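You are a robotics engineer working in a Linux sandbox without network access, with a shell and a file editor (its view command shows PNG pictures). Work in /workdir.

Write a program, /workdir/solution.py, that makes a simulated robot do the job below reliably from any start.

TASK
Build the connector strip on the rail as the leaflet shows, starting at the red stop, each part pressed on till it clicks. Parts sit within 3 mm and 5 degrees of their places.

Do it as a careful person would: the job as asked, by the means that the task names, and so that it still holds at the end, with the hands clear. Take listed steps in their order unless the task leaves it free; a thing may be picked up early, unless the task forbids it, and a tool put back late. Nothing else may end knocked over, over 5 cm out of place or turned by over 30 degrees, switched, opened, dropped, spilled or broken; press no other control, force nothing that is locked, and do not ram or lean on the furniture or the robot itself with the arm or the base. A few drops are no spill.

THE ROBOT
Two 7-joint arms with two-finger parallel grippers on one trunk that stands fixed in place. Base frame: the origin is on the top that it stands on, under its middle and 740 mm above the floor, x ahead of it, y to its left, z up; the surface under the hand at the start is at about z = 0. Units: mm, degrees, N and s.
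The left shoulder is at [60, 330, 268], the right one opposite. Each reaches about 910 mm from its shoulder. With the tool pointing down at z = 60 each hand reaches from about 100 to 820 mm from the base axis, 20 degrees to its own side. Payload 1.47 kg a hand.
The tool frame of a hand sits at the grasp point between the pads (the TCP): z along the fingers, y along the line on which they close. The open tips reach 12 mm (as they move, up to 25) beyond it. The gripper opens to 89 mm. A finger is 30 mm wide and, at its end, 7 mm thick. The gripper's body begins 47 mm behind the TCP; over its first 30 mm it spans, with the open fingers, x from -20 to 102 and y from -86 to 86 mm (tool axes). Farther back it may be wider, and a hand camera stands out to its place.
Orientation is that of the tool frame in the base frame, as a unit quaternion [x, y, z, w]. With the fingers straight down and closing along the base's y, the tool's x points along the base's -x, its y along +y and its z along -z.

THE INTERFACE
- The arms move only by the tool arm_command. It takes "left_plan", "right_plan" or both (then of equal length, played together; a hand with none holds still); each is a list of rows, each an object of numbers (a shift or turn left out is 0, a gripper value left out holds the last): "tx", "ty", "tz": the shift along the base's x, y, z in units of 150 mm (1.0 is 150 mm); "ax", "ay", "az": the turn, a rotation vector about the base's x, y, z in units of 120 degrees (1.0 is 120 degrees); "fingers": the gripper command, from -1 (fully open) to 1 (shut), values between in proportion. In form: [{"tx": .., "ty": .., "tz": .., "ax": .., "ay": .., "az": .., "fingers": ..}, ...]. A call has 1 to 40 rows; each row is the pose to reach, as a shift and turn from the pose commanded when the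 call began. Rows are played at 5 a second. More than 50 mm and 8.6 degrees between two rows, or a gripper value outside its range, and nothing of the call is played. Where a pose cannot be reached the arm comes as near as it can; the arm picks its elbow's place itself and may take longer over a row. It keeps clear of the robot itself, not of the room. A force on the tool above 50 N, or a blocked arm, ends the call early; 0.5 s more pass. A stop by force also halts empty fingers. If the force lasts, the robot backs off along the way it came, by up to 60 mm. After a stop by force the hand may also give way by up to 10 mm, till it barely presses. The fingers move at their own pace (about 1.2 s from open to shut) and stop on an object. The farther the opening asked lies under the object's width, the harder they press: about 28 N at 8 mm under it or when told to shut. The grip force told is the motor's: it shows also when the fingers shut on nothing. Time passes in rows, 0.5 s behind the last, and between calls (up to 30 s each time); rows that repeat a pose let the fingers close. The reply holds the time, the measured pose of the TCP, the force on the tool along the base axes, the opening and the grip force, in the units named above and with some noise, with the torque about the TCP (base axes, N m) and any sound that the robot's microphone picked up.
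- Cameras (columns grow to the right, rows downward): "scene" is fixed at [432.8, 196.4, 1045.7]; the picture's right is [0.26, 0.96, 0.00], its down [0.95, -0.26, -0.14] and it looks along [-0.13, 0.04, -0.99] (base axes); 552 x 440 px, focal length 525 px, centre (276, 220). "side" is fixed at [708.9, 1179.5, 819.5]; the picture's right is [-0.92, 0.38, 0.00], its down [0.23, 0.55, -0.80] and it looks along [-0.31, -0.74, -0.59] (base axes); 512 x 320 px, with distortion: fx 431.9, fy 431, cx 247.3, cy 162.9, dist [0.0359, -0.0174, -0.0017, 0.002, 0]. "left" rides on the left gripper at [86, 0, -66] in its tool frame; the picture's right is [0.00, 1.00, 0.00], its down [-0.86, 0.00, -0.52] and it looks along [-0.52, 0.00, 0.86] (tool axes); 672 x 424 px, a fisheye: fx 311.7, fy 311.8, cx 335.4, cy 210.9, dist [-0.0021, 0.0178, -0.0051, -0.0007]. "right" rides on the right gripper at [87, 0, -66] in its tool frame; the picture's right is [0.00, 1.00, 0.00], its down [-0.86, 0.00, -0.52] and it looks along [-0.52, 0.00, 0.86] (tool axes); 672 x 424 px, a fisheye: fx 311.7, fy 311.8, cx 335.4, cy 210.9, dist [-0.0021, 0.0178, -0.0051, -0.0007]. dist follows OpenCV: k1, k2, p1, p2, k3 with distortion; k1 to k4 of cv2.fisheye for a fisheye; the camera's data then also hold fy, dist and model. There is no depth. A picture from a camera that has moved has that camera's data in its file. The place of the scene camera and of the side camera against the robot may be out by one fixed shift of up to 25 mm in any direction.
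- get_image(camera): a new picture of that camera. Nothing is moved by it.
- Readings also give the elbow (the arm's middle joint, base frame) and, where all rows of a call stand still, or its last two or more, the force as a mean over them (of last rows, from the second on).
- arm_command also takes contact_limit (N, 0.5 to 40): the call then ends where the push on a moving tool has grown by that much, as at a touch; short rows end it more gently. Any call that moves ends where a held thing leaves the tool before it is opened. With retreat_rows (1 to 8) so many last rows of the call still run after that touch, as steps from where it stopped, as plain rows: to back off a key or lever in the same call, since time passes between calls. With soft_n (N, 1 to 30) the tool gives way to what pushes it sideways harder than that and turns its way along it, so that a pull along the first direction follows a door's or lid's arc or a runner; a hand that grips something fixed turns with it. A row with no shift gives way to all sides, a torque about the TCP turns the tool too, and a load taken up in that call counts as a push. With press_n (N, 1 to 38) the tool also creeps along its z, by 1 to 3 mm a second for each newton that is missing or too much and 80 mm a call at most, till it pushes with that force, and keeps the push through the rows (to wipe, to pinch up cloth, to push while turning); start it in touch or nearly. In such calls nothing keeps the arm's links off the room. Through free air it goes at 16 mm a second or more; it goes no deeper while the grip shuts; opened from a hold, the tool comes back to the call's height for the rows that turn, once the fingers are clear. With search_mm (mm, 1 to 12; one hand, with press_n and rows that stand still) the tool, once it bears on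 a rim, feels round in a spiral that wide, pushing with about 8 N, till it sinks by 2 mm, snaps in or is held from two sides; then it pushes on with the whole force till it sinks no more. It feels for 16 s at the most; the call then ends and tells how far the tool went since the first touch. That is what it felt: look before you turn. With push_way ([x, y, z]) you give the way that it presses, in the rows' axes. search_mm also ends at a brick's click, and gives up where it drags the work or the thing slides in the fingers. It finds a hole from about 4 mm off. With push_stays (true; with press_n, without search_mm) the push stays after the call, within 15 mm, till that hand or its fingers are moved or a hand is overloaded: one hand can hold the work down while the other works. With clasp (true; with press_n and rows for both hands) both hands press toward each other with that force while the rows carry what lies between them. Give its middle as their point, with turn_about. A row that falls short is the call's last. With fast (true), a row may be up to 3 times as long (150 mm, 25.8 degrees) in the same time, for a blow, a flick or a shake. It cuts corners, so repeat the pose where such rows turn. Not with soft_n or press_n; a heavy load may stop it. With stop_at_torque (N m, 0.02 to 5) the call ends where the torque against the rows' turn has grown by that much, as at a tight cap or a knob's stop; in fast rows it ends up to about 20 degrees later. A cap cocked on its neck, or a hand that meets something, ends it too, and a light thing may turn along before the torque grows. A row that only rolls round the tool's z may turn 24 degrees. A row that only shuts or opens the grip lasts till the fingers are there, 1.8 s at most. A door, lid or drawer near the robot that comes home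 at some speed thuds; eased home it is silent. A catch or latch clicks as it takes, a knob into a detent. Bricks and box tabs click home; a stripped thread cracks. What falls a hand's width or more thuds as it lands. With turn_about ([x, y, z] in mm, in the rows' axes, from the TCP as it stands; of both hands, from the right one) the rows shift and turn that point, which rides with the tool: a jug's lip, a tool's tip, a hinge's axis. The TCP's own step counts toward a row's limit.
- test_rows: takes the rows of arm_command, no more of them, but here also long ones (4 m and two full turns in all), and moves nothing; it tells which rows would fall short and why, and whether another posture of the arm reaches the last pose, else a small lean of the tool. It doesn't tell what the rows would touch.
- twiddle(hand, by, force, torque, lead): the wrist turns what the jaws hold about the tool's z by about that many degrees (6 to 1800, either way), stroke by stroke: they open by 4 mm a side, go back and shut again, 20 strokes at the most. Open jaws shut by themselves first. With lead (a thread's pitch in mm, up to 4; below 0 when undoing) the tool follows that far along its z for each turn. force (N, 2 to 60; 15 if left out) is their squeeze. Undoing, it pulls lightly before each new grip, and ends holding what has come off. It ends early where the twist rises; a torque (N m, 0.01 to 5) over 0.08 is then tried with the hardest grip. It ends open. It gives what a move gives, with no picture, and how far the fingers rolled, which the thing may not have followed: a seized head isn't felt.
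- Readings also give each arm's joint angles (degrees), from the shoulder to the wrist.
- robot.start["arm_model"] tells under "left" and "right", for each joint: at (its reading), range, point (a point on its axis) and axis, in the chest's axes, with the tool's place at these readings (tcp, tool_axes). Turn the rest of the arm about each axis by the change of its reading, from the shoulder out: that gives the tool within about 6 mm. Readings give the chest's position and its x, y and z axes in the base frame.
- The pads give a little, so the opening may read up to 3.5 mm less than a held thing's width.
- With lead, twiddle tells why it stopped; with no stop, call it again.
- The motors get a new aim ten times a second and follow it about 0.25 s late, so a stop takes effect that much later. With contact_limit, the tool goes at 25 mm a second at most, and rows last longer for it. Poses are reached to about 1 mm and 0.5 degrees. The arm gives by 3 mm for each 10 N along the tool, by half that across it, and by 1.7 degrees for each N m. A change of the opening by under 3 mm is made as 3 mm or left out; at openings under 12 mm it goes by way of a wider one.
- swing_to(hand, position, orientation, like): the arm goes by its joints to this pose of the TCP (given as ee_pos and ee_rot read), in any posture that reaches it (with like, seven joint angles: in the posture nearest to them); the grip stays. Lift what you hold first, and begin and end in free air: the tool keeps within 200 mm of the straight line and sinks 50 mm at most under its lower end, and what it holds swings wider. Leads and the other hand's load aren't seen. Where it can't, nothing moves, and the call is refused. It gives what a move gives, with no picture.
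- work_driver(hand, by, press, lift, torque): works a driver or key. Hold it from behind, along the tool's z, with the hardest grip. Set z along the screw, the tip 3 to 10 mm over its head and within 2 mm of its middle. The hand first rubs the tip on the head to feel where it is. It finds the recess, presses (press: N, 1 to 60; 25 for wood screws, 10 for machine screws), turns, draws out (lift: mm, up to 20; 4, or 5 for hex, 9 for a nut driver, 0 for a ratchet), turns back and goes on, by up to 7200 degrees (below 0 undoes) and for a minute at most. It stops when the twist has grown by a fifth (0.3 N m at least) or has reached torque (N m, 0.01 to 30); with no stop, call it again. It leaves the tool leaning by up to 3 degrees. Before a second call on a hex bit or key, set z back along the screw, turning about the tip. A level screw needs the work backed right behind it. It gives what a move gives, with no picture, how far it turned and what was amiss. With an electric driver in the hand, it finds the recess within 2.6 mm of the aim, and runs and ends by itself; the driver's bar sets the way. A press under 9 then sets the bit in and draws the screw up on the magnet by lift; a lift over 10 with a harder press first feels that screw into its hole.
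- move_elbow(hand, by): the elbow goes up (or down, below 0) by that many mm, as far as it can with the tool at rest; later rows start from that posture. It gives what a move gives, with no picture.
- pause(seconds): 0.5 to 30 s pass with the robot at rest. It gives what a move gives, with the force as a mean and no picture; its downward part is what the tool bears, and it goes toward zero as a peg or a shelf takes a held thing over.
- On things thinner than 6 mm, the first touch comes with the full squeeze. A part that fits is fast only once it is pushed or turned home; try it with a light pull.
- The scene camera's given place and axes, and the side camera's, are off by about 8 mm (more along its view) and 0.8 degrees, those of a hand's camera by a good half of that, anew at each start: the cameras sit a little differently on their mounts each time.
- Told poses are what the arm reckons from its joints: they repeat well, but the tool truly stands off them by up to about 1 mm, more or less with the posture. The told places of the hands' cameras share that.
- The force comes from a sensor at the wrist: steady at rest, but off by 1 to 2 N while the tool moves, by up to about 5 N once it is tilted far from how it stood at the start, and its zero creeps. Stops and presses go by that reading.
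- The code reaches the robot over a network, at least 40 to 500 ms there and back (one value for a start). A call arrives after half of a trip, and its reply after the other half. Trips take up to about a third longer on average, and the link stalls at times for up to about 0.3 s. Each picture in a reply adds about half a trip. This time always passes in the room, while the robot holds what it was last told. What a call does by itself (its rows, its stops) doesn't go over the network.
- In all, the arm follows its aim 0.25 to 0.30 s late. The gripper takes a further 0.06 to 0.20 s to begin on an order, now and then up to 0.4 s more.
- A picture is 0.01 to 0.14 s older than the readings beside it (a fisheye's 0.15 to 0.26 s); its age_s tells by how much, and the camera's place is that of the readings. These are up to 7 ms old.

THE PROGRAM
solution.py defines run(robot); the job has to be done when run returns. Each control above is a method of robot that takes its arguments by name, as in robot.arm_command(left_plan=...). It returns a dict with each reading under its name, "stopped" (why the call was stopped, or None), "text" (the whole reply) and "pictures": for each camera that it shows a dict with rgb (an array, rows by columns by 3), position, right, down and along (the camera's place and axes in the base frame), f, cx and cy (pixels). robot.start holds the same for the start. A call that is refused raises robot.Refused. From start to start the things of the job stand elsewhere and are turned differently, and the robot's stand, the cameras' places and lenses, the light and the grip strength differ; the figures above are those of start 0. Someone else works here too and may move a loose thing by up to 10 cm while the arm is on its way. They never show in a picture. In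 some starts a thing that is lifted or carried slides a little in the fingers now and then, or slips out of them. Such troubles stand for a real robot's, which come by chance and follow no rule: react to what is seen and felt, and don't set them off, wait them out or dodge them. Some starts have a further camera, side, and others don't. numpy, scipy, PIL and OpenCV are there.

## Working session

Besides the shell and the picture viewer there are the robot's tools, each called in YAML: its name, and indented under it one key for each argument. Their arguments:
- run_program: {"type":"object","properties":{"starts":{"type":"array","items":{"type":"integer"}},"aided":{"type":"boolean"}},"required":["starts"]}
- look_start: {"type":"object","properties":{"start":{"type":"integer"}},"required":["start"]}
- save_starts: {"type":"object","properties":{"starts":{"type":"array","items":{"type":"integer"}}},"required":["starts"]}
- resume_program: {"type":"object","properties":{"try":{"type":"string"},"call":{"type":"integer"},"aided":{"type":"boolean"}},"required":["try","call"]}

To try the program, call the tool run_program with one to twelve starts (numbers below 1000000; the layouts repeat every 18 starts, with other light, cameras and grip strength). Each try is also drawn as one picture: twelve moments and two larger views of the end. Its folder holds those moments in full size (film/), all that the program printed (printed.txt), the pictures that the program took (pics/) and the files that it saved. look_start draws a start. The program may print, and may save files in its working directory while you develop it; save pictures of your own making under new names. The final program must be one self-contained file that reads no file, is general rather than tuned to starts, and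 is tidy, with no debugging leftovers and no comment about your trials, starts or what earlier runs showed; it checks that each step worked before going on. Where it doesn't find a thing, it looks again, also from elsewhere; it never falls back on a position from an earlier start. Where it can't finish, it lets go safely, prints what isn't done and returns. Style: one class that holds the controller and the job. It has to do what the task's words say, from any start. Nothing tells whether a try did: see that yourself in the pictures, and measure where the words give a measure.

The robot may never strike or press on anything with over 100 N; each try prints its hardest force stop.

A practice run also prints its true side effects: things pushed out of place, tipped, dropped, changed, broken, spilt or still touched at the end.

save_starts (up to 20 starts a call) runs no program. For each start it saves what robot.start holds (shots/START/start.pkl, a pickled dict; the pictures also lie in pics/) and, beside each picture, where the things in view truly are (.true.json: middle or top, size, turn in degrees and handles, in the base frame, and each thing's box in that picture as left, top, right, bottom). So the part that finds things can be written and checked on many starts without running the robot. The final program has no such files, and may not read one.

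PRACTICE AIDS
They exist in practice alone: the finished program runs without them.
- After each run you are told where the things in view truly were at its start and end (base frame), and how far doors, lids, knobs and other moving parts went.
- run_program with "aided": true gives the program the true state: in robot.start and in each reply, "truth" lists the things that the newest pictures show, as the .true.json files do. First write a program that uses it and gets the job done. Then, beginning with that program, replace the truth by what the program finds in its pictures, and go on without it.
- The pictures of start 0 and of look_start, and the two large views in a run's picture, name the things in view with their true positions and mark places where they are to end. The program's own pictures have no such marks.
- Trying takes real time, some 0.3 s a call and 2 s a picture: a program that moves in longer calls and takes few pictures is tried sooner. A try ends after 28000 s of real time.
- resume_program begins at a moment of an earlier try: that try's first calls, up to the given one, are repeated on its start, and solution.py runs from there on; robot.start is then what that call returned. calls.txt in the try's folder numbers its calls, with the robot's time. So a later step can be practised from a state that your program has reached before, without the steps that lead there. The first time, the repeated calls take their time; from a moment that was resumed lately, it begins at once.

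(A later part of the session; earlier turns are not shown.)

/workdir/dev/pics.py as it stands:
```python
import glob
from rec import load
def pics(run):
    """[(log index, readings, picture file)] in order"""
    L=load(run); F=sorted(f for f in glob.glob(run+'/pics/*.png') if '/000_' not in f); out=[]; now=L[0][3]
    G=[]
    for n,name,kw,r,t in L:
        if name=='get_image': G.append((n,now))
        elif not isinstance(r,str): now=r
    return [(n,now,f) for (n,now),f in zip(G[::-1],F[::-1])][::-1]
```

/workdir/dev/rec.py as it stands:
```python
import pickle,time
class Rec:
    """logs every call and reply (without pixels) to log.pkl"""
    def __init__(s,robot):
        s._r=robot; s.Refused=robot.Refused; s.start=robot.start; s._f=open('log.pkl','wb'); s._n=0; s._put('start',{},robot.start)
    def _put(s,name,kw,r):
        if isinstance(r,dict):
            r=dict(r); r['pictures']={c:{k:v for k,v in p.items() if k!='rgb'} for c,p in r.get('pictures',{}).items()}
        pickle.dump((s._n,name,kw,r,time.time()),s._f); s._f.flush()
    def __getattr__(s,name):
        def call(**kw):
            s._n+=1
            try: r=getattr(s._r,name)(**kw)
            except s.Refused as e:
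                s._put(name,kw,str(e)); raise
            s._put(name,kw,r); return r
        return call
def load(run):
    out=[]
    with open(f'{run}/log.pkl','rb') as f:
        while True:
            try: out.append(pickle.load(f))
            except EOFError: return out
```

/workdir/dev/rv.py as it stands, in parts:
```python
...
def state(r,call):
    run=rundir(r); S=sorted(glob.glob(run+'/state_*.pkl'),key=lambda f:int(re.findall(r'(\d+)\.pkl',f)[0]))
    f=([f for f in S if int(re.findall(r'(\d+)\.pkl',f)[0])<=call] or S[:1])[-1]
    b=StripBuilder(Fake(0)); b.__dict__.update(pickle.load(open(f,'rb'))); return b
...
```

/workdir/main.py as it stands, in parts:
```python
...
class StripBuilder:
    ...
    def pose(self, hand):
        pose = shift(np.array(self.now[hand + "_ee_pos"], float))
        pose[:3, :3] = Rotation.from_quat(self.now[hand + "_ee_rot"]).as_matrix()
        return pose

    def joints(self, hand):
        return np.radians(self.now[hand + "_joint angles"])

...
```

run_program:
  starts: [37,39,40,41,45,46]
  aided: true

```text
start 37: the program ran to its end; ended at 1045 s after 653 calls; force stops 1, the hardest at 51 N; side effects: none; picture: runs/024_start37/film.png
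truly, at the start (base frame, mm): end clamp middle [380.0, -171.0, 6.0], turned -80.0 degrees; phase terminal middle [362.0, 132.0, 8.0], turned -177.0 degrees; phase terminal middle [288.0, 4.0, 8.0], turned 129.0 degrees; phase terminal middle [185.0, 232.0, 8.0], turned 136.0 degrees; partition plate middle [293.0, -215.0, 34.0], turned -90.0 degrees; neutral terminal middle [92.0, -445.0, 8.0], turned -119.0 degrees; neutral terminal middle [105.0, 3.0, 8.0], turned -10.0 degrees; earth terminal middle [187.0, 139.0, 8.0], turned 61.0 degrees; earth terminal middle [366.0, -446.0, 8.0], turned -31.0 degrees; end clamp middle [335.0, -99.0, 6.0], turned 13.0 degrees; plug-in bridge middle [369.0, -238.0, 4.0], turned 17.0 degrees; plug-in bridge middle [263.0, -142.0, 4.0], turned -142.0 degrees; marker tag middle [360.0, -365.0, 6.0], turned 158.0 degrees; leaflet middle [532.0, -34.0, 133.0], turned -88.0 degrees
truly, at the end (base frame, mm): end clamp middle [195.0, -36.0, 41.0], turned 90.0 degrees; phase terminal middle [195.0, -66.0, 45.0], turned -90.0 degrees; phase terminal middle [195.0, -50.0, 45.0], turned 90.0 degrees; phase terminal middle [195.0, -81.0, 45.0], turned 90.0 degrees; partition plate middle [195.0, -91.0, 49.0], turned -90.0 degrees; neutral terminal middle [195.0, -101.0, 45.0], turned 90.0 degrees; neutral terminal middle [105.0, 3.0, 8.0], turned -10.0 degrees; earth terminal middle [187.0, 139.0, 8.0], turned 61.0 degrees; earth terminal middle [366.0, -446.0, 8.0], turned -31.0 degrees; end clamp middle [520.0, -335.0, 6.0], turned -76.0 degrees; plug-in bridge middle [369.0, -238.0, 4.0], turned 17.0 degrees; plug-in bridge middle [287.0, -160.0, 4.0], turned -147.0 degrees; marker tag middle [360.0, -365.0, 6.0], turned 158.0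 degrees; leaflet middle [532.0, -34.0, 133.0], turned -88.0 degrees
    8.] mark 0.93 reach 329
[592 t948 r1029] STEP 5 neutral terminal stand right 65>25 [ 166. -510.    8.] [ 503. -468.    0.]
   fit043 err [-1.3 -0.5  1.9] was [-1.4 -0.5  0.1] measure_loose neutral terminal d [0.1 0.  1.8] rv [-0.   0.5 -0. ] sup 0.88
[596 t955 r1034]    record blue bridge [ 288. -163.    4.] mark 0.69 reach 422
   fit044 err [-1.  -0.5  2.3] was [-1.3 -0.5  1.9] measure_loose neutral terminal d [0.3 0.  0.4] rv [-0.  0. -0.] sup 0.87
[614 t985 r1062] STEP 5 neutral terminal seat right 0>0 [ 503. -468.   26.] [ 196. -102.   17.]
   fit045 err [-1.5 -1.  -0.5] was [-0.8  0.7 -0.5] measure_loose neutral terminal d [-0.8 -1.8 -0. ] rv [ 0.  -0.  -0.2] sup 0.77
   fit046 err [-1.5 -0.7 -0.5] was [-1.5 -1.1 -0.5] measure_loose neutral terminal d [ 0.1  0.3 -0. ] rv [ 0.  -0.  -0.8] sup 0.80
   fit047 err [-1.6 -0.6 -0.4] was [-1.4 -0.8 -0.5] fit_held neutral terminal d [-0.3  0.1  0.1] rv [0.4 0.2 0.1] sup 0.76
[630 t1006 r1089]    SLID [ 2.1 -0.1 -3.8] rv[-0.3 -4.1 -0. ]
[635 t1015 r1103]    enter_rail at [ 4.8  0.2 30.4] F [-0.8 -0.4  0. ] T [ 0.05 -0.1   0.03]
[640 t1022 r1113]    enter_rail at [ 4.  -0.5 22.3] F [-0.5 -4.2  2.9] T [-0.16 -0.05  0.01]
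[641 t1023 r1115]    enter_rail at [ 3.4 -0.5 22.3] F [ 2.8 -4.8  5.7] T [-0.13 -0.19  0.04]
[642 t1025 r1118]    press at [ 3.  -0.4 22.3] F [ 4.9 -7.6 13.3] T [-0.02 -0.24 -0.01]
[643 t1027 r1120]    press at [ 2.4 -0.5 22.1] F [  8.1 -11.1  23. ] T [-0.11 -0.44  0.13]
[644 t1029 r1124]    press at [ 2.1 -0.4 22. ] F [  9.3 -13.7  30.7] T [-0.3  -0.42  0.07]
[645 t1030 r1127]    press at [ 2.  -0.3 22. ] F [ 11.9 -16.5  38.6] T [-0.06 -0.52 -0.07]
[646 t1032 r1130] arm_command ['stopped in row 4 (right hand): the force on the tool passed its limit at 51 N (the readings are from after the']
[646 t1032 r1130]    press at [ 2.  -0.3 23.1] F [ 0.4 -2.   4.6] T [-0.06 -0.09  0.04]
[647 t1034 r1134]    press at [ 0.2 -0.1 23.1] F [ 1.2 -4.7 11.7] T [-0.19 -0.1   0.03]
[648 t1035 r1137]    press at [ 0.1 -0.1 23. ] F [ 2.6 -7.5 19.3] T [-0.29 -0.03  0.02]
[649 t1037 r1140] arm_command ['heard: snap']
[649 t1037 r1140]    press at [-1.3 -0.4 22.2] F [  2.  -10.5  24.5] T [-0.21 -0.17  0.09]
[650 t1039 r1143]    press at [-1.3 -0.4 22.2] F [-7.7 -4.3  3. ] T [-0.03 -0.11  0.16]
[652 t1043 r1148] SETBACK the neutral terminal cannot be reached
[653 t1045 r1149] SETBACK the neutral terminal cannot be reached
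[653 t1045 r1149] END 6

start 39: the program ran to its end; ended at 116 s after 73 calls; force stops 0; side effects: ts clamp is still touched; picture: runs/024_start39/film.png
truly, at the start (base frame, mm): end clamp middle [228.0, 334.0, 6.0], turned -40.0 degrees; phase terminal middle [508.0, 263.0, 8.0], turned -94.0 degrees; phase terminal middle [338.0, 29.0, 8.0], turned 113.0 degrees; phase terminal middle [548.0, 417.0, 8.0], turned 159.0 degrees; partition plate middle [267.0, 65.0, 34.0], turned -135.0 degrees; neutral terminal middle [372.0, 363.0, 8.0], turned -125.0 degrees; neutral terminal middle [357.0, 137.0, 8.0], turned -159.0 degrees; earth terminal middle [417.0, 228.0, 8.0], turned 74.0 degrees; earth terminal middle [99.0, 70.0, 8.0], turned -145.0 degrees; end clamp middle [186.0, -185.0, 6.0], turned 175.0 degrees; plug-in bridge middle [70.0, -51.0, 4.0], turned 140.0 degrees; plug-in bridge middle [33.0, 141.0, 4.0], turned -135.0 degrees; marker tag middle [138.0, 247.0, 6.0], turned 121.0 degrees; leaflet middle [507.0, -38.0, 133.0], turned -134.0 degrees
truly, at the end (base frame, mm): end clamp middle [315.0, 369.0, 231.0], turned -15.0 degrees; phase terminal middle [508.0, 263.0, 8.0], turned -94.0 degrees; phase terminal middle [338.0, 29.0, 8.0], turned 113.0 degrees; phase terminal middle [548.0, 417.0, 8.0], turned 159.0 degrees; partition plate middle [267.0, 65.0, 34.0], turned -135.0 degrees; neutral terminal middle [372.0, 363.0, 8.0], turned -125.0 degrees; neutral terminal middle [357.0, 137.0, 8.0], turned -159.0 degrees; earth terminal middle [417.0, 228.0, 8.0], turned 74.0 degrees; earth terminal middle [99.0, 70.0, 8.0], turned -145.0 degrees; end clamp middle [186.0, -185.0, 6.0], turned 175.0 degrees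; plug-in bridge middle [70.0, -51.0, 4.0], turned 140.0 degrees; plug-in bridge middle [33.0, 141.0, 4.0], turned -135.0 degrees; marker tag middle [138.0, 247.0, 6.0], turned 121.0 degrees
   locate (400, 600, 180) [269.  212.8   0. ] rv[  -0.    -0.  -135.4] 0.65
   locate (400, 600, 180) [ 665.1 -265.1    0. ] rv[  0.    0.  -49.1] 0.47
   locate (400, 600, 180) [261.6 211.8   0. ] rv[  -0.    -0.  -134.9] 0.88
   locate (300, 160, 40) [437.8  26.9   0. ] rv[  -0.    -0.  -133.2] 0.75
   locate (60, 60, 10) [284.2 217.1   0. ] rv[  -0.    -0.  -134.2] 0.93
[23 t38 r40] 6 calibrated right [ 4.2 -2.6  2.8] rv[ 0.3 -0.4  0.3] rail [279.2 214.7   0.1] rv[  -0.    -0.  -135.1]
   locate (300, 250, 90) [204.7   3.9   0.1] rv[  -0.    -0.  -134.1] 0.95
[38 t60 r74] WANTED []
[38 t60 r79] STEP 0 end clamp lay right 30>30 [228. 333.   6.] [193. 405.   6.]
   fit000 err [ 0. -0.  1.] was [-1.  -0.   0.4] measure_loose end clamp d [ 1.1 -0.   0.6] rv [-0.   0.4 -0. ] sup 0.98
   fit001 err [ 0.1 -0.   0.9] was [ 0. -0.  1.] measure_loose end clamp d [ 0.1 -0.  -0. ] rv [ 0.   0.3 -0. ] sup 0.98
[58 t94 r114] STEP 0 end clamp stand right 60>30 [207. 387.   6.] [256. 353.   0.]
   fit002 err [ 0.3 -0.   1.5] was [ 1.1 -0.   0.4] measure_loose end clamp d [-0.8 -0.   1.2] rv [0.  0.5 0. ] sup 0.91
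   fit003 err [ 0.5 -0.   1.7] was [ 0.3 -0.   1.5] measure_loose end clamp d [ 0.2 -0.   0.2] rv [-0.  -0.1  0. ] sup 0.93
[73 t115 r136] SETBACK there is no way to the part's next place
[73 t115 r136] SETBACK there is no way to put the part down
[73 t115 r136] SETBACK there is no way to put the part down
[73 t115 r137] SETBACK there is no way to put the part down
[73 t115 r137] SETBACK there is no way to put the part down
[73 t115 r137] SETBACK there is no way to put the part down
[73 t115 r137] SETBACK there is no way to put the part down
[73 t115 r137] SETBACK there is no way to put the part down
[73 t115 r137] SETBACK there is no way to put the part down
[73 t115 r137] END 0

start 40: the program ran to its end; ended at 1377 s after 964 calls; force stops 0; side effects: none; picture: runs/024_start40/film.png
truly, at the start (base frame, mm): end clamp middle [336.0, 390.0, 6.0], turned 15.0 degrees; phase terminal middle [669.0, 248.0, 8.0], turned 78.0 degrees; phase terminal middle [202.0, 289.0, 8.0], turned 173.0 degrees; phase terminal middle [600.0, 421.0, 8.0], turned -93.0 degrees; partition plate middle [267.0, 65.0, 34.0], turned -135.0 degrees; neutral terminal middle [491.0, 198.0, 8.0], turned 36.0 degrees; neutral terminal middle [428.0, 134.0, 8.0], turned -46.0 degrees; earth terminal middle [333.0, 21.0, 8.0], turned -71.0 degrees; earth terminal middle [375.0, 71.0, 8.0], turned -85.0 degrees; end clamp middle [97.0, 73.0, 6.0], turned -167.0 degrees; plug-in bridge middle [387.0, 288.0, 7.0], turned 98.0 degrees; marker tag middle [200.0, -139.0, 6.0], turned 55.0 degrees; leaflet middle [525.0, -64.0, 133.0], turned -148.0 degrees
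truly, at the end (base frame, mm): end clamp middle [324.0, 261.0, 41.0], turned -135.0 degrees; phase terminal middle [293.0, 229.0, 45.0], turned -135.0 degrees; phase terminal middle [314.0, 251.0, 45.0], turned -135.0 degrees; phase terminal middle [304.0, 240.0, 45.0], turned 45.0 degrees; partition plate middle [286.0, 222.0, 49.0], turned -135.0 degrees; neutral terminal middle [268.0, 204.0, 45.0], turned 45.0 degrees; neutral terminal middle [279.0, 215.0, 45.0], turned -135.0 degrees; earth terminal middle [246.0, 182.0, 45.0], turned 45.0 degrees; earth terminal middle [257.0, 193.0, 45.0], turned 45.0 degrees; end clamp middle [236.0, 173.0, 41.0], turned -135.0 degrees; plug-in bridge middle [228.0, 26.0, 19.0], turned -136.0 degrees; plug-in bridge middle [-26.0, 107.0, 4.0], turned 68.0 degrees; marker tag middle [200.0, -139.0, 6.0], turned 55.0 degrees; leaflet middle [525.0, -64.0, 133.0], turned -148.0 degrees
9] inspected red bridge [387.7 286.9   6.7] n [0.29 0.04 0.96]
[849 t1198 r1370] STEP 10 red bridge lay right 2>15 [388. 287.   7.] [126.  93.   4.]
   fit078 err [-0.7 -0.4 -0.1] was [-1.2 -0.2  0.6] measure_loose red bridge d [ 0.5 -0.2 -0.7] rv [ 0. -0.  0.] sup 0.98
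   fit079 err [-0.5 -0.4 -0.1] was [-0.7 -0.4 -0. ] measure_loose red bridge d [ 0.2 -0.  -0. ] rv [ 0.  -0.1  0. ] sup 0.97
[872 t1230 r1403] STEP 10 red bridge stand left 60>30 [139.  90.   4.] [229.  26.   3.]
   fit080 err [ 0.8 -0.   1.4] was [ 0.1 -0.   0.5] measure_loose red bridge d [ 0.7 -0.   1. ] rv [-0.   0.2  0. ] sup 0.85
   fit081 err [ 0.8 -0.   1.2] was [ 0.7 -0.   1.4] measure_loose red bridge d [ 0.1 -0.  -0.3] rv [-0.   0.2 -0. ] sup 0.86
[908 t1288 r1463]    enter_slot at [171.   98.1  13.1] F [-0.8  0.4  1.3] T [ 0.04 -0.11  0.03]
[909 t1289 r1464]    enter_slot at [170.8  97.9  11.1] F [-1.1  1.8  1.6] T [ 0.11 -0.09  0.04]
[910 t1290 r1466]    enter_slot at [171.7  97.6  10. ] F [-0.5 -0.9  7.9] T [ 0.01 -0.05  0.02]
[912 t1293 r1468] STEP 10 red bridge seat right 0>0 [229.  26.  16.] [305. 241.  55.]
   fit082 err [-0.1  1.5 -2.7] was [-0.7  0.3 -2.7] measure_loose red bridge d [ 0.6  1.3 -0. ] rv [-0.   0.  -0.9] sup 0.92
   fit083 err [ 0.2  1.8 -2.7] was [-0.1  1.5 -2.7] measure_loose red bridge d [ 0.2  0.3 -0. ] rv [-0.  0.  0.] sup 0.93
[925 t1316 r1486] SETBACK the fingers touched something on their way down
[936 t1334 r1503] inspected red bridge [228.4  24.4  16. ] n [ 0.7  -0.72  0.02]
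[936 t1334 r1503] STEP 10 red bridge seat right 1>0 [228.  24.  16.] [304. 239.  56.]
   fit089 err [ 0.1  1.6 -3. ] was [ 0.9  1.4 -3. ] measure_loose red bridge d [-0.8  0.2 -0. ] rv [ 0.  -0.  -0.2] sup 0.87
   fit090 err [ 0.4  1.6 -3. ] was [ 0.1  1.6 -3. ] measure_loose red bridge d [0.3 0.  0. ] rv [-0.   0.   0.2] sup 0.95
[944 t1346 r1513] SETBACK the fingers touched something on their way down
[955 t1364 r1529] inspected red bridge [228.5  23.7  15.5] n [ 0.69 -0.72  0.04]
[955 t1364 r1529] STEP 10 red bridge seat right 2>0 [229.  24.  15.] [304. 239.  56.]
   fit096 err [ 0.8  1.6 -3.6] was [ 1.2  1.9 -3.6] measure_loose red bridge d [-0.4 -0.3  0. ] rv [-0.  0.  0.] sup 0.97
   fit097 err [ 0.8  1.8 -3.6] was [ 0.8  1.5 -3.6] measure_loose red bridge d [-0.   0.2 -0. ] rv [-0.   0.   0.1] sup 0.97
[964 t1377 r1540] SETBACK the fingers touched something on their way down
[964 t1377 r1540] END 10

start 41: the program ran to its end; ended at 138 s after 76 calls; force stops 0; side effects: ts block is still touched; picture: runs/024_start41/film.png
truly, at the start (base frame, mm): end clamp middle [308.0, 506.0, 6.0], turned 139.0 degrees; phase terminal middle [11.0, 134.0, 8.0], turned 168.0 degrees; phase terminal middle [373.0, 384.0, 8.0], turned -179.0 degrees; phase terminal middle [278.0, 354.0, 8.0], turned -30.0 degrees; partition plate middle [293.0, 85.0, 34.0], turned -90.0 degrees; neutral terminal middle [375.0, -82.0, 8.0], turned 127.0 degrees; neutral terminal middle [222.0, 496.0, 8.0], turned -68.0 degrees; earth terminal middle [369.0, 215.0, 8.0], turned -95.0 degrees; earth terminal middle [138.0, 234.0, 26.0], turned 174.0 degrees; end clamp middle [376.0, -195.0, 6.0], turned 15.0 degrees; plug-in bridge middle [261.0, 192.0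, 4.0], turned 45.0 degrees; plug-in bridge middle [86.0, 106.0, 4.0], turned 159.0 degrees; marker tag middle [154.0, -149.0, 6.0], turned 71.0 degrees; leaflet middle [546.0, 132.0, 133.0], turned -85.0 degrees
truly, at the end (base frame, mm): end clamp middle [308.0, 506.0, 6.0], turned 139.0 degrees; phase terminal middle [11.0, 134.0, 8.0], turned 168.0 degrees; phase terminal middle [373.0, 384.0, 8.0], turned -179.0 degrees; phase terminal middle [278.0, 354.0, 8.0], turned -30.0 degrees; partition plate middle [293.0, 85.0, 34.0], turned -90.0 degrees; neutral terminal middle [375.0, -82.0, 8.0], turned 127.0 degrees; neutral terminal middle [222.0, 496.0, 8.0], turned -68.0 degrees; earth terminal middle [369.0, 215.0, 8.0], turned -95.0 degrees; earth terminal middle [138.0, 234.0, 100.0], turned 174.0 degrees; end clamp middle [376.0, -195.0, 6.0], turned 15.0 degrees; plug-in bridge middle [261.0, 192.0, 4.0], turned 45.0 degrees; plug-in bridge middle [86.0, 106.0, 4.0], turned 159.0 degrees; marker tag middle [154.0, -149.0, 6.0], turned 71.0 degrees; leaflet middle [546.0, 132.0, 133.0], turned -85.0 degrees
   locate (400, 600, 180) [ 562.6 -110.3    0. ] rv[ 0.   0.  95.8] 0.41
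   locate (400, 600, 180) [286.6 -17.4   0. ] rv[ 0.   0.  90.3] 0.34
   locate (400, 600, 180) [715.2 534.9   0. ] rv[  0.    0.  -89.9] 0.46
   locate (400, 600, 180) [485.3  95.7   0. ] rv[  0.    0.  -85.8] 0.38
   locate (400, 600, 180) [197.6 199.2   0. ] rv[ -0.   -0.  -90.5] 0.93
   locate (300, 160, 40) [452.2 129.6   0. ] rv[  0.    0.  -86.1] 0.95
   locate (60, 60, 10) [195.3 200.6   0. ] rv[  0.    0.  -89.5] 0.93
[23 t38 r39] 5 calibrated left [-0.3  1.4 -0.3] rv[ 0.3 -0.2  0.2] rail [195.9 199.8   0.1] rv[ -0.  -0. -90.]
   locate (300, 250, 90) [291.1   5.    0.1] rv[ -0.   -0.  -90.5] 0.92
[47 t85 r94] WANTED []
[60 t112 r120] inspected earth terminal [138.4 233.7  25.6] n [-0.99  0.13 -0.02]
[60 t112 r121] STEP 0 earth terminal stand left 1>0 [138. 234.  26.] [171.  23.   0.]
   fit005 err [ 0.6  1.1 -0.4] was [ 0.2  0.4 -0.4] measure_loose earth terminal d [ 0.4  0.7 -0. ] rv [0.  0.  0.8] sup 0.85
   fit006 err [ 0.4  1.1 -0.4] was [ 0.6  1.1 -0.4] measure_loose earth terminal d [-0.2  0.1 -0. ] rv [-0.  -0.  -0.2] sup 0.92
   fit007 err [ 0.6  0.9 -0.2] was [ 0.6  1.  -0.4] fit_held earth terminal d [ 0.  -0.1  0.2] rv [-1.9  0.1  0.1] sup 0.81
Traceback (most recent call last):
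  File "solution.py", line 6, in run
    b.prepare(); b.say('WANTED',b.wanted()); b.clear_tight_spots(); b.loop(9,13)
                                             ~~~~~~~~~~~~~~~~~~~^^
  File "/workdir/main.py", line 1780, in clear_tight_spots
    self.carry_out(part, self.plan(part, step))
    ~~~~~~~~~~~~~~^^^^^^^^^^^^^^^^^^^^^^^^^^^^^
  File "/workdir/dev/dbg.py", line 35, in carry_out
    return super().carry_out(part,options)
           ~~~~~~~~~~~~~~~~~^^^^^^^^^^^^^^
  File "/workdir/main.py", line 1760, in carry_out
    self.deliver(put)
    ~~~~~~~~~~~~^^^^^
  File "/workdir/main.py", line 1622, in deliver
    raise Setback("there is no way to the part's next place")
RuntimeError: there is no way to the part's next place
[76 t138 r148] END 0

start 45: the program ran to its end; ended at 1196 s after 833 calls; force stops 1, the hardest at 52 N; side effects: none; picture: runs/024_start45/film.png
truly, at the start (base frame, mm): end clamp middle [460.0, 447.0, 6.0], turned 132.0 degrees; phase terminal middle [465.0, 205.0, 8.0], turned 19.0 degrees; phase terminal middle [539.0, 367.0, 8.0], turned -43.0 degrees; phase terminal middle [585.0, 245.0, 8.0], turned -26.0 degrees; partition plate middle [267.0, 65.0, 34.0], turned -135.0 degrees; neutral terminal middle [113.0, 185.0, 8.0], turned -80.0 degrees; neutral terminal middle [372.0, 387.0, 8.0], turned 82.0 degrees; earth terminal middle [366.0, 102.0, 8.0], turned -5.0 degrees; earth terminal middle [123.0, 76.0, 8.0], turned 43.0 degrees; end clamp middle [5.0, 170.0, 6.0], turned 170.0 degrees; plug-in bridge middle [76.0, -57.0, 4.0], turned -82.0 degrees; plug-in bridge middle [207.0, 319.0, 4.0], turned -179.0 degrees; marker tag middle [282.0, -73.0, 6.0], turned 126.0 degrees; leaflet middle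 [538.0, -37.0, 133.0], turned -137.0 degrees
truly, at the end (base frame, mm): end clamp middle [324.0, 261.0, 41.0], turned -135.0 degrees; phase terminal middle [314.0, 251.0, 45.0], turned -135.0 degrees; phase terminal middle [304.0, 240.0, 45.0], turned 45.0 degrees; phase terminal middle [293.0, 229.0, 45.0], turned 45.0 degrees; partition plate middle [286.0, 222.0, 49.0], turned -135.0 degrees; neutral terminal middle [279.0, 215.0, 45.0], turned 45.0 degrees; neutral terminal middle [268.0, 204.0, 45.0], turned 45.0 degrees; earth terminal middle [257.0, 193.0, 45.0], turned -135.0 degrees; earth terminal middle [246.0, 182.0, 45.0], turned -135.0 degrees; end clamp middle [236.0, 173.0, 41.0], turned 45.0 degrees; plug-in bridge middle [76.0, -57.0, 4.0], turned -82.0 degrees; plug-in bridge middle [207.0, 319.0, 4.0], turned -179.0 degrees; marker tag middle [282.0, -73.0, 6.0], turned 126.0 degrees; leaflet middle [538.0, -37.0, 133.0], turned -137.0 degrees
m_command ['heard: snap']
[765 t1092 r1346]    press at [47.8  0.8 18.4] F [21.1 10.6 35.6] T [ 0.25 -0.22 -0.09]
[766 t1094 r1349]    press at [47.9  0.7 18.3] F [10.7  6.  16.5] T [ 0.15 -0.04 -0.09]
[768 t1097 r1352] STEP 9 end clamp stand left 30>60 [  7. 171.   6.] [476. 169.   0.]
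   fit064 err [-0.3 -0.   1.2] was [-1.4 -0.  -1.9] measure_loose end clamp d [ 1.1 -0.   3.1] rv [-0.  -0.2  0. ] sup 0.99
   fit065 err [-0.5 -0.   1.4] was [-0.3 -0.   1.2] measure_loose end clamp d [-0.2 -0.   0.2] rv [-0.   0.1  0. ] sup 0.97
[791 t1134 r1385] STEP 9 end clamp seat right 0>0 [476. 169.  22.] [236. 172.  17.]
   fit066 err [ 1.6 -1.1 -1. ] was [-0.1  0.1 -1. ] measure_loose end clamp d [ 1.7 -1.1 -0. ] rv [0. 0. 0.] sup 0.95
   fit067 err [ 1.7 -0.9 -1. ] was [ 1.6 -1.1 -1. ] measure_loose end clamp d [ 0.1  0.2 -0. ] rv [ 0.  0. -0.] sup 0.96
   fit068 err [ 0.7 -0.9  0.7] was [ 0.3 -0.9 -0.9] fit_held end clamp d [ 0.4 -0.2  1.6] rv [ 4.6 -0.1  0. ] sup 0.60
[810 t1159 r1418]    record blue bridge [206. 319.   4.] mark 0.90 reach 242
[812 t1165 r1427]    enter_rail at [64.1 -0.6 31. ] F [-0.1 -0.4  0.2] T [0.08 0.01 0.  ]
[817 t1171 r1435]    enter_rail at [64.2  0.5 20.8] F [-0.3  0.  -0.2] T [ 0.02 -0.02  0.  ]
[818 t1172 r1436]    enter_rail at [61.5  0.5 21.8] F [-2.8  0.3 -0.2] T [0.02 0.11 0.01]
[819 t1173 r1438]    enter_rail at [61.5  0.5 21.6] F [-1.2  0.2 -0.3] T [0.02 0.05 0.  ]
[820 t1174 r1440]    enter_rail at [60.7  0.8 21.3] F [-0.1 -0.1 -0.4] T [-0.01 -0.01  0.  ]
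[821 t1176 r1441]    enter_rail at [60.5  0.7 21. ] F [2.8 0.6 0.4] T [ 0.06 -0.03 -0.06]
[822 t1177 r1445]    press at [60.5  0.4 20. ] F [3.3 0.2 2.2] T [ 0.04 -0.04 -0.07]
[823 t1179 r1448]    press at [60.4  0.5 19.9] F [6.4 1.4 8.1] T [ 0.1  -0.07 -0.14]
[824 t1180 r1452]    press at [60.4  0.4 19.8] F [ 9.7  3.  14. ] T [ 0.14 -0.11 -0.16]
[825 t1182 r1456]    press at [60.4  0.4 19.6] F [12.7  4.2 19.8] T [ 0.22 -0.18 -0.16]
[826 t1184 r1460] arm_command ['heard: snap']
[826 t1184 r1460]    press at [60.8  0.6 18.7] F [16.6  7.3 25.3] T [ 0.19 -0.22 -0.1 ]
[827 t1185 r1463]    press at [60.8  0.6 18.7] F [ 8.9  3.4 10.9] T [ 0.11 -0.04 -0.13]
[829 t1189 r1466] SETBACK the red bridge cannot be reached
[831 t1194 r1470] SETBACK the red bridge cannot be reached
[832 t1195 r1471] SETBACK the red bridge cannot be reached
[833 t1196 r1472] SETBACK the red bridge cannot be reached
[833 t1196 r1472] END 10

start 46: the program ran to its end; ended at 2568 s after 1510 calls; force stops 1, the hardest at 51 N; side effects: ts block is still touched; picture: runs/024_start46/film.png
truly, at the start (base frame, mm): end clamp middle [335.0, 52.0, 6.0], turned 0.0 degrees; phase terminal middle [486.0, 325.0, 8.0], turned -67.0 degrees; phase terminal middle [217.0, 286.0, 8.0], turned -146.0 degrees; phase terminal middle [285.0, 351.0, 8.0], turned -96.0 degrees; partition plate middle [197.0, -6.0, 34.0], turned -135.0 degrees; neutral terminal middle [413.0, 99.0, 8.0], turned 121.0 degrees; neutral terminal middle [255.0, 30.0, 8.0], turned 17.0 degrees; earth terminal middle [421.0, 245.0, 8.0], turned 95.0 degrees; earth terminal middle [-70.0, 83.0, 8.0], turned -68.0 degrees; end clamp middle [8.0, 145.0, 6.0], turned 97.0 degrees; plug-in bridge middle [118.0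, 159.0, 4.0], turned 156.0 degrees; plug-in bridge middle [341.0, 170.0, 4.0], turned 48.0 degrees; marker tag middle [136.0, 49.0, 9.0], turned -132.0 degrees; leaflet middle [496.0, -77.0, 133.0], turned -125.0 degrees
truly, at the end (base frame, mm): end clamp middle [254.0, 190.0, 41.0], turned -135.0 degrees; phase terminal middle [222.0, 158.0, 45.0], turned 45.0 degrees; phase terminal middle [244.0, 180.0, 45.0], turned 45.0 degrees; phase terminal middle [233.0, 169.0, 45.0], turned 45.0 degrees; partition plate middle [215.0, 151.0, 49.0], turned -135.0 degrees; neutral terminal middle [206.0, 142.0, 89.0], turned 45.0 degrees; neutral terminal middle [208.0, 145.0, 46.0], turned 45.0 degrees; earth terminal middle [421.0, 245.0, 8.0], turned 95.0 degrees; earth terminal middle [-70.0, 83.0, 8.0], turned -68.0 degrees; end clamp middle [8.0, 145.0, 6.0], turned 97.0 degrees; plug-in bridge middle [118.0, 159.0, 4.0], turned 156.0 degrees; plug-in bridge middle [341.0, 170.0, 4.0], turned 48.0 degrees; marker tag middle [136.0, 49.0, 9.0], turned -132.0 degrees; leaflet middle [496.0, -77.0, 133.0], turned -125.0 degrees
commanded pose is now the measured one']
[1022 t1674 r1783] SETBACK the arm was stopped on its way
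[1055 t1723 r1818]    record blue bridge [348. 166.  13.] mark 0.68 reach 327
[1118 t1849 r1909]    record blue bridge [340. 168.   4.] mark 0.77 reach 463
[1204 t2020 r2051]    forget notice end clamp [ 11. 147.   6.]
[1221 t2047 r2076]    forget notice red bridge [119. 159.   4.]
[1250 t2087 r2115] STEP 5 neutral terminal seat right 0>0 [333.  71.  26.] [208. 144.  17.]
   fit047 err [-0.1 -2.7 -0.5] was [-0.3 -2.  -0.5] measure_loose neutral terminal d [ 0.2 -0.7 -0. ] rv [ 0.   0.  -0.4] sup 0.79
   fit048 err [ 0.  -3.  -0.5] was [-0.1 -2.7 -0.5] measure_loose neutral terminal d [ 0.1 -0.3 -0. ] rv [ 0.   0.  -0.2] sup 0.88
   fit049 err [-0.1 -3.  -0.6] was [-0.5 -3.  -0.3] fit_held neutral terminal d [ 0.4  0.  -0.3] rv [ 1.3 -0.2 -0.1] sup 0.75
[1272 t2120 r2151]    record end clamp [ 11. 145.   6.] mark 0.77 reach 335
[1272 t2120 r2152]    record red bridge [120. 159.   4.] mark 0.89 reach 256
[1274 t2125 r2160]    enter_rail at [ 4.1 -0.3 63.7] F [-0.4 -0.2  0.8] T [ 0.13 -0.04 -0.03]
[1274 t2125 r2160] SETBACK the part touched something on its way down
[1296 t2158 r2202]    forget notice blue bridge [341. 170.   4.]
[1306 t2174 r2219]    record blue bridge [343. 169.   4.] mark 0.81 reach 419
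[1325 t2214 r2255]    record neutral terminal [383.   2.   8.] mark 0.73 reach 526
[1333 t2232 r2270]    record end clamp [ 11. 147.   6.] mark 0.75 reach 475
[1366 t2309 r2331]    forget notice neutral terminal [383.   2.   8.]
[1366 t2309 r2331]    record neutral terminal [359.  18.  26.] mark 0.78 reach 226
[1445 t2444 r2437]    forget notice end clamp [  8. 144.   6.]
[1490 t2536 r2511] STEP 5 neutral terminal seat right 0>0 [359.  18.  26.] [208. 144.  17.]
   fit050 err [ 0.7 -2.  -0.5] was [-0.3  0.5 -0.5] measure_loose neutral terminal d [ 0.9 -2.5 -0. ] rv [0.  0.  0.1] sup 0.84
   fit051 err [ 0.8 -2.2 -0.5] was [ 0.7 -2.  -0.5] measure_loose neutral terminal d [ 0.1 -0.2 -0. ] rv [0. 0. 0.] sup 0.84
   fit052 err [-0.2 -2.7 -0.5] was [-0.7 -2.3 -0.4] fit_held neutral terminal d [ 0.6 -0.3 -0.1] rv [ 2.5 -0.3 -0. ] sup 0.61
[1508 t2563 r2541]    record end clamp [ 11. 145.   6.] mark 0.75 reach 335
[1510 t2568 r2548]    enter_rail at [ 3.2 -0.5 63.9] F [1.3 0.1 1.1] T [ 0.04  0.09 -0.02]
[1510 t2568 r2548] SETBACK the part touched something on its way down
[1510 t2568 r2548] END 5
```

```bash
cd /workdir; cat > dev/ev.sh <<'E'
#!/bin/bash
# events of a run: dev/ev.sh 024_start37 [from to]
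f=/workdir/runs/$1/trace.txt; [ -f $f ] || f=/workdir/runs/$1/printed.txt
grep -E "STEP|SETBACK|SLID|forget|record|pop|stopped|inspected|Error|END|NOTE" $f | awk -v a=${2:-0} -v b=${3:-99999} '{n=substr($1,2)+0; if(n>=a&&n<=b)print}' | sed -E "s/ t[0-9]+ r[0-9]+\]/]/; s/; the commanded.*//; s/\(the readings.*//; s/ +/ /g; s/ terminal//; s/\. / /g; s/\.\]/]/g" | cut -c1-130
E
chmod +x dev/ev.sh; dev/ev.sh 024_start37 | grep -vE "STEP [0-4] .*(seat|stand|lay)" ; echo; dev/ev.sh 024_start40 | grep -vE "STEP"; echo;  dev/ev.sh 024_start45 | grep -vE "STEP"; echo; dev/ev.sh 024_start46 0 1030
```

```text
[113] SETBACK there is no way to the part's next place
[129] record end clamp [ 520 -338 6] mark 0.83 reach 356
[133] record blue bridge [ 288 -161 4] mark 0.73 reach 214
[133] forget record blue bridge [ 263 -143 4]
[164] SETBACK there is no way to the part's next place
[178] record end clamp [365 -35 6] mark 0.84 reach 345
[191] SETBACK there is no way to the part's next place
[206] record end clamp [ 361 -112 6] mark 0.86 reach 327
[278] SETBACK there is no way to the part's next place
[293] record phase [299 31 8] mark 0.96 reach 337
[307] SETBACK there is no way to the part's next place
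[322] record phase [299 77 8] mark 0.89 reach 339
[461] SETBACK there is no way to the part's next place
[477] record phase [359 64 8] mark 0.86 reach 348
[562] STEP 5 neutral stand right 65>25 [ 92 -445 7] [290 158 0]
[577] SETBACK there is no way to the part's next place
[592] record neutral [ 166 -510 8] mark 0.93 reach 329
[592] STEP 5 neutral stand right 65>25 [ 166 -510 8] [ 503 -468 0]
[596] record blue bridge [ 288 -163 4] mark 0.69 reach 422
[614] STEP 5 neutral seat right 0>0 [ 503 -468 26] [ 196 -102 17]
[630] SLID [ 2.1 -0.1 -3.8] rv[-0.3 -4.1 -0 ]
[646] arm_command ['stopped in row 4 (right hand): the force on the tool passed its limit at 51 N 
[652] SETBACK the neutral cannot be reached
[653] SETBACK the neutral cannot be reached
[653] END 6

[51] inspected red bridge [387.5 287 6.8] n [0.29 0.04 0.96]
[143] SETBACK the fingers touched something on their way down
[248] record neutral [492 199 8] mark 0.94 reach 200
[376] arm_command ['stopped in row 7 (right hand): the held thing left the tool
[376] SETBACK the part slipped out of the fingers
[381] record neutral [402 158 8] mark 0.94 reach 323
[452] SETBACK there is no way to the part's next place
[467] record neutral [473 207 8] mark 0.93 reach 330
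[479] SETBACK there is no way to the part's next place
[494] record neutral [543 177 7] mark 0.90 reach 339
[507] SETBACK there is no way to the part's next place
[522] record neutral [582 231 8] mark 0.89 reach 334
[534] SETBACK there is no way to the part's next place
[549] record neutral [616 197 8] mark 0.89 reach 326
[849] inspected red bridge [387.7 286.9 6.7] n [0.29 0.04 0.96]
[925] SETBACK the fingers touched something on their way down
[936] inspected red bridge [228.4 24.4 16 ] n [ 0.7 -0.72 0.02]
[944] SETBACK the fingers touched something on their way down
[955] inspected red bridge [228.5 23.7 15.5] n [ 0.69 -0.72 0.04]
[964] SETBACK the fingers touched something on their way down
[964] END 10

[141] arm_command ['stopped in row 5 (left hand): the held thing left the tool
[141] SETBACK the part slipped out of the fingers
[146] record phase [458 205 8] mark 0.93 reach 329
[158] SETBACK there is no way to the part's next place
[169] record phase [479 304 8] mark 0.94 reach 334
[173] record phase [539 366 7] mark 0.85 reach 151
[205] swing_to ['stopped (right hand): the held thing left the tool
[205] SETBACK the part slipped out of the fingers
[209] record phase [399 151 8] mark 0.87 reach 348
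[218] inspected phase [397.5 150.9 7.2] n [0.01 0.01 1 ]
[385] arm_command ['stopped in row 3 (right hand): the force on the tool passed its limit at 52 N 
[387] SETBACK the part did not click
[402] record phase [443 229 26] mark 0.93 reach 346
[440] record end clamp [ 7 170 6] mark 0.73 reach 383
[561] SETBACK there is no way to the part's next place
[576] record neutral [399 350 8] mark 0.91 reach 330
[810] record blue bridge [206 319 4] mark 0.90 reach 242
[829] SETBACK the red bridge cannot be reached
[831] SETBACK the red bridge cannot be reached
[832] SETBACK the red bridge cannot be reached
[833] SETBACK the red bridge cannot be reached
[833] END 10

[62] inspected marker tag [137.2 49.9 6.9] n [-0.13 -0.16 0.98]
[62] STEP 0 end clamp stand right 30>60 [336 54 6] [550 232 0]
[74] SETBACK the fingers missed the part
[79] record end clamp [351 -14 6] mark 0.86 reach 352
[79] STEP 0 end clamp lay right 15>15 [351 -14 6] [334 -30 6]
[99] STEP 0 end clamp stand left 30>60 [347 -12 6] [361 17 0]
[142] STEP 0 end clamp seat right 0>0 [361 17 22] [254 190 17]
[183] STEP 1 phase lay right 15>15 [218 286 7] [333 -33 8]
[206] STEP 1 phase stand right 30>60 [347 -12 8] [301 -74 0]
[227] STEP 1 phase seat right 0>0 [301 -74 26] [245 180 16]
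[266] STEP 2 phase stand right 30>60 [287 351 8] [301 -74 0]
[290] STEP 2 phase seat right 0>0 [301 -74 26] [235 169 16]
[328] STEP 3 phase stand left 30>60 [490 325 8] [522 315 0]
[347] record earth [421 246 7] mark 0.83 reach 250
[352] STEP 3 phase seat left 0>0 [522 315 26] [222 158 17]
[388] STEP 4 partition plate seat right 0>0 [198 -5 33] [215 151 17]
[406] SLID [-1.8 -0.3 6.8] rv[-0.1 3 0.1]
[409] record blue bridge [345 168 14] mark 0.69 reach 231
[428] STEP 5 neutral stand right 30>60 [258 31 7] [301 -74 0]
[447] STEP 5 neutral seat right 0>0 [301 -74 26] [210 144 16]
[484] arm_command ['stopped in row 3 (right hand): the force on the tool passed its limit at 51 N 
[487] SETBACK the part did not click
[488] arm_command ['stopped in row 3 (right hand): the held thing left the tool
[488] SETBACK the part slipped out of the fingers
[493] forget notice blue bridge [345 168 14]
[496] record blue bridge [343 169 4] mark 0.83 reach 341
[510] swing_to ['the right wrist leant on something, up to 23 N', 'stopped (right hand): the arm was blocked
[510] SETBACK the arm was stopped on its way
[520] forget notice end clamp [ 10 144 6]
[524] record end clamp [ 8 143 6] mark 0.77 reach 396
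[539] forget notice blue bridge [341 171 4]
[542] record blue bridge [341 169 4] mark 0.78 reach 418
[698] STEP 5 neutral stand right 60>30 [414 98 7] [336 31 0]
[722] STEP 5 neutral seat right 0>0 [336 31 26] [210 144 16]
[726] forget notice red bridge [120 160 4]
[739] record red bridge [120 159 4] mark 0.88 reach 257
[742] SETBACK the part touched something on its way down
[759] record neutral [287 67 26] mark 0.73 reach 403
[762] forget notice red bridge [120 159 4]
[818] record red bridge [121 158 4] mark 0.81 reach 298
[952] STEP 5 neutral seat right 0>0 [287 67 26] [208 144 17]
[975] SETBACK the part touched something on its way down
[990] record neutral [333 70 25] mark 0.69 reach 332
[993] forget notice red bridge [121 158 4]
[996] record red bridge [119 158 4] mark 0.85 reach 404
[1022] swing_to ['the right wrist leant on something, up to 17 N', 'stopped (right hand): the arm was blocked
[1022] SETBACK the arm was stopped on its way
```

```bash
cd /workdir && cat > tmp/d1.py <<'E'
import sys; sys.path[:0]=['/workdir/dev']
from rv import *
from rec import load
def at(run,call):
    b=state(run,call); L=load('runs/'+run); b.now=[r for n,_,_,r,_ in L if n<=call and not isinstance(r,str) and 'left_ee_pos' in r][-1]; return b,L
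for run,call in (('024_start39',73),('024_start37',113),('024_start37',164),('024_start40',452),('024_start40',479),('024_start45',561)):
    b,L=at(run,call); h=b.working
    print(run,call,h,np.degrees(b.joints(h)).round(),b.pose(h)[:3,3])
    for n,name,kw,r,t in L[call-4:call+1]:
        if name=='swing_to': print('  ',n,np.round(kw['position']),np.round(kw['like']),r if isinstance(r,str) else r[h+'_joint angles'])
        else: print('  ',n,name)
E
python tmp/d1.py
```

```text
024_start39 73 right [ 40.  41.  20.  88.  96.  55. -94.] [330.  357.5 244.3]
   69 arm_command
   70 arm_command
   71 [330. 357. 244.] [ 41.  41.  19.  88.  96.  55. -94.] [40.0, 41.0, 20.3, 87.8, 96.0, 54.6, -94.4]
   72 [246. 336. 105.] [  69.   36.    6.   98.  -35.   20. -134.] it found no way there; nothing moved
   73 [246. 336. 105.] [  69.   36.    6.   98.  -35.   20. -134.] it found no way there; nothing moved
024_start37 113 right [ 50.  12.   0. 123. -13.  73. -18.] [330.2 -80.2 104.8]
   109 arm_command
   110 arm_command
   111 arm_command
   112 [322. -62. 102.] [ 94.  42. -39. 101.  -7.  95. 145.] it found no way there; nothing moved
   113 [322. -62. 102.] [ 94.  42. -39. 101.  -7.  95. 145.] it found no way there; nothing moved
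024_start37 164 right [ 49.  12.   1. 123. -12.  73. -18.] [328.1 -79.9 104.2]
   160 arm_command
   161 arm_command
   162 arm_command
   163 [322. -62. 102.] [ 94.  42. -39. 101.  -7.  95. 145.] it found no way there; nothing moved
   164 [322. -62. 102.] [ 94.  42. -39. 101.  -7.  95. 145.] it found no way there; nothing moved
024_start40 452 left [  7.  23.  -1. 109.  21.  73.  32.] [494.7 201.2 103.4]
   448 arm_command
   449 arm_command
   450 arm_command
   451 arm_command
   452 arm_command
024_start40 479 left [  7.  12.  -4. 126.  34.  59.  47.] [473.6 209.2 102.6]
   475 arm_command
   476 arm_command
   477 arm_command
   478 arm_command
   479 arm_command
024_start45 561 left [-27.  -4.   1. 145.  29.  60.  37.] [371.8 387.3 102.9]
   557 arm_command
   558 arm_command
   559 arm_command
   560 [489. 185. 101.] [ -33.   44.   38.  100.   21.   83. -134.] it found no way there; nothing moved
   561 [489. 185. 101.] [ -33.   44.   38.  100.   21.   83. -134.] it found no way there; nothing moved
```

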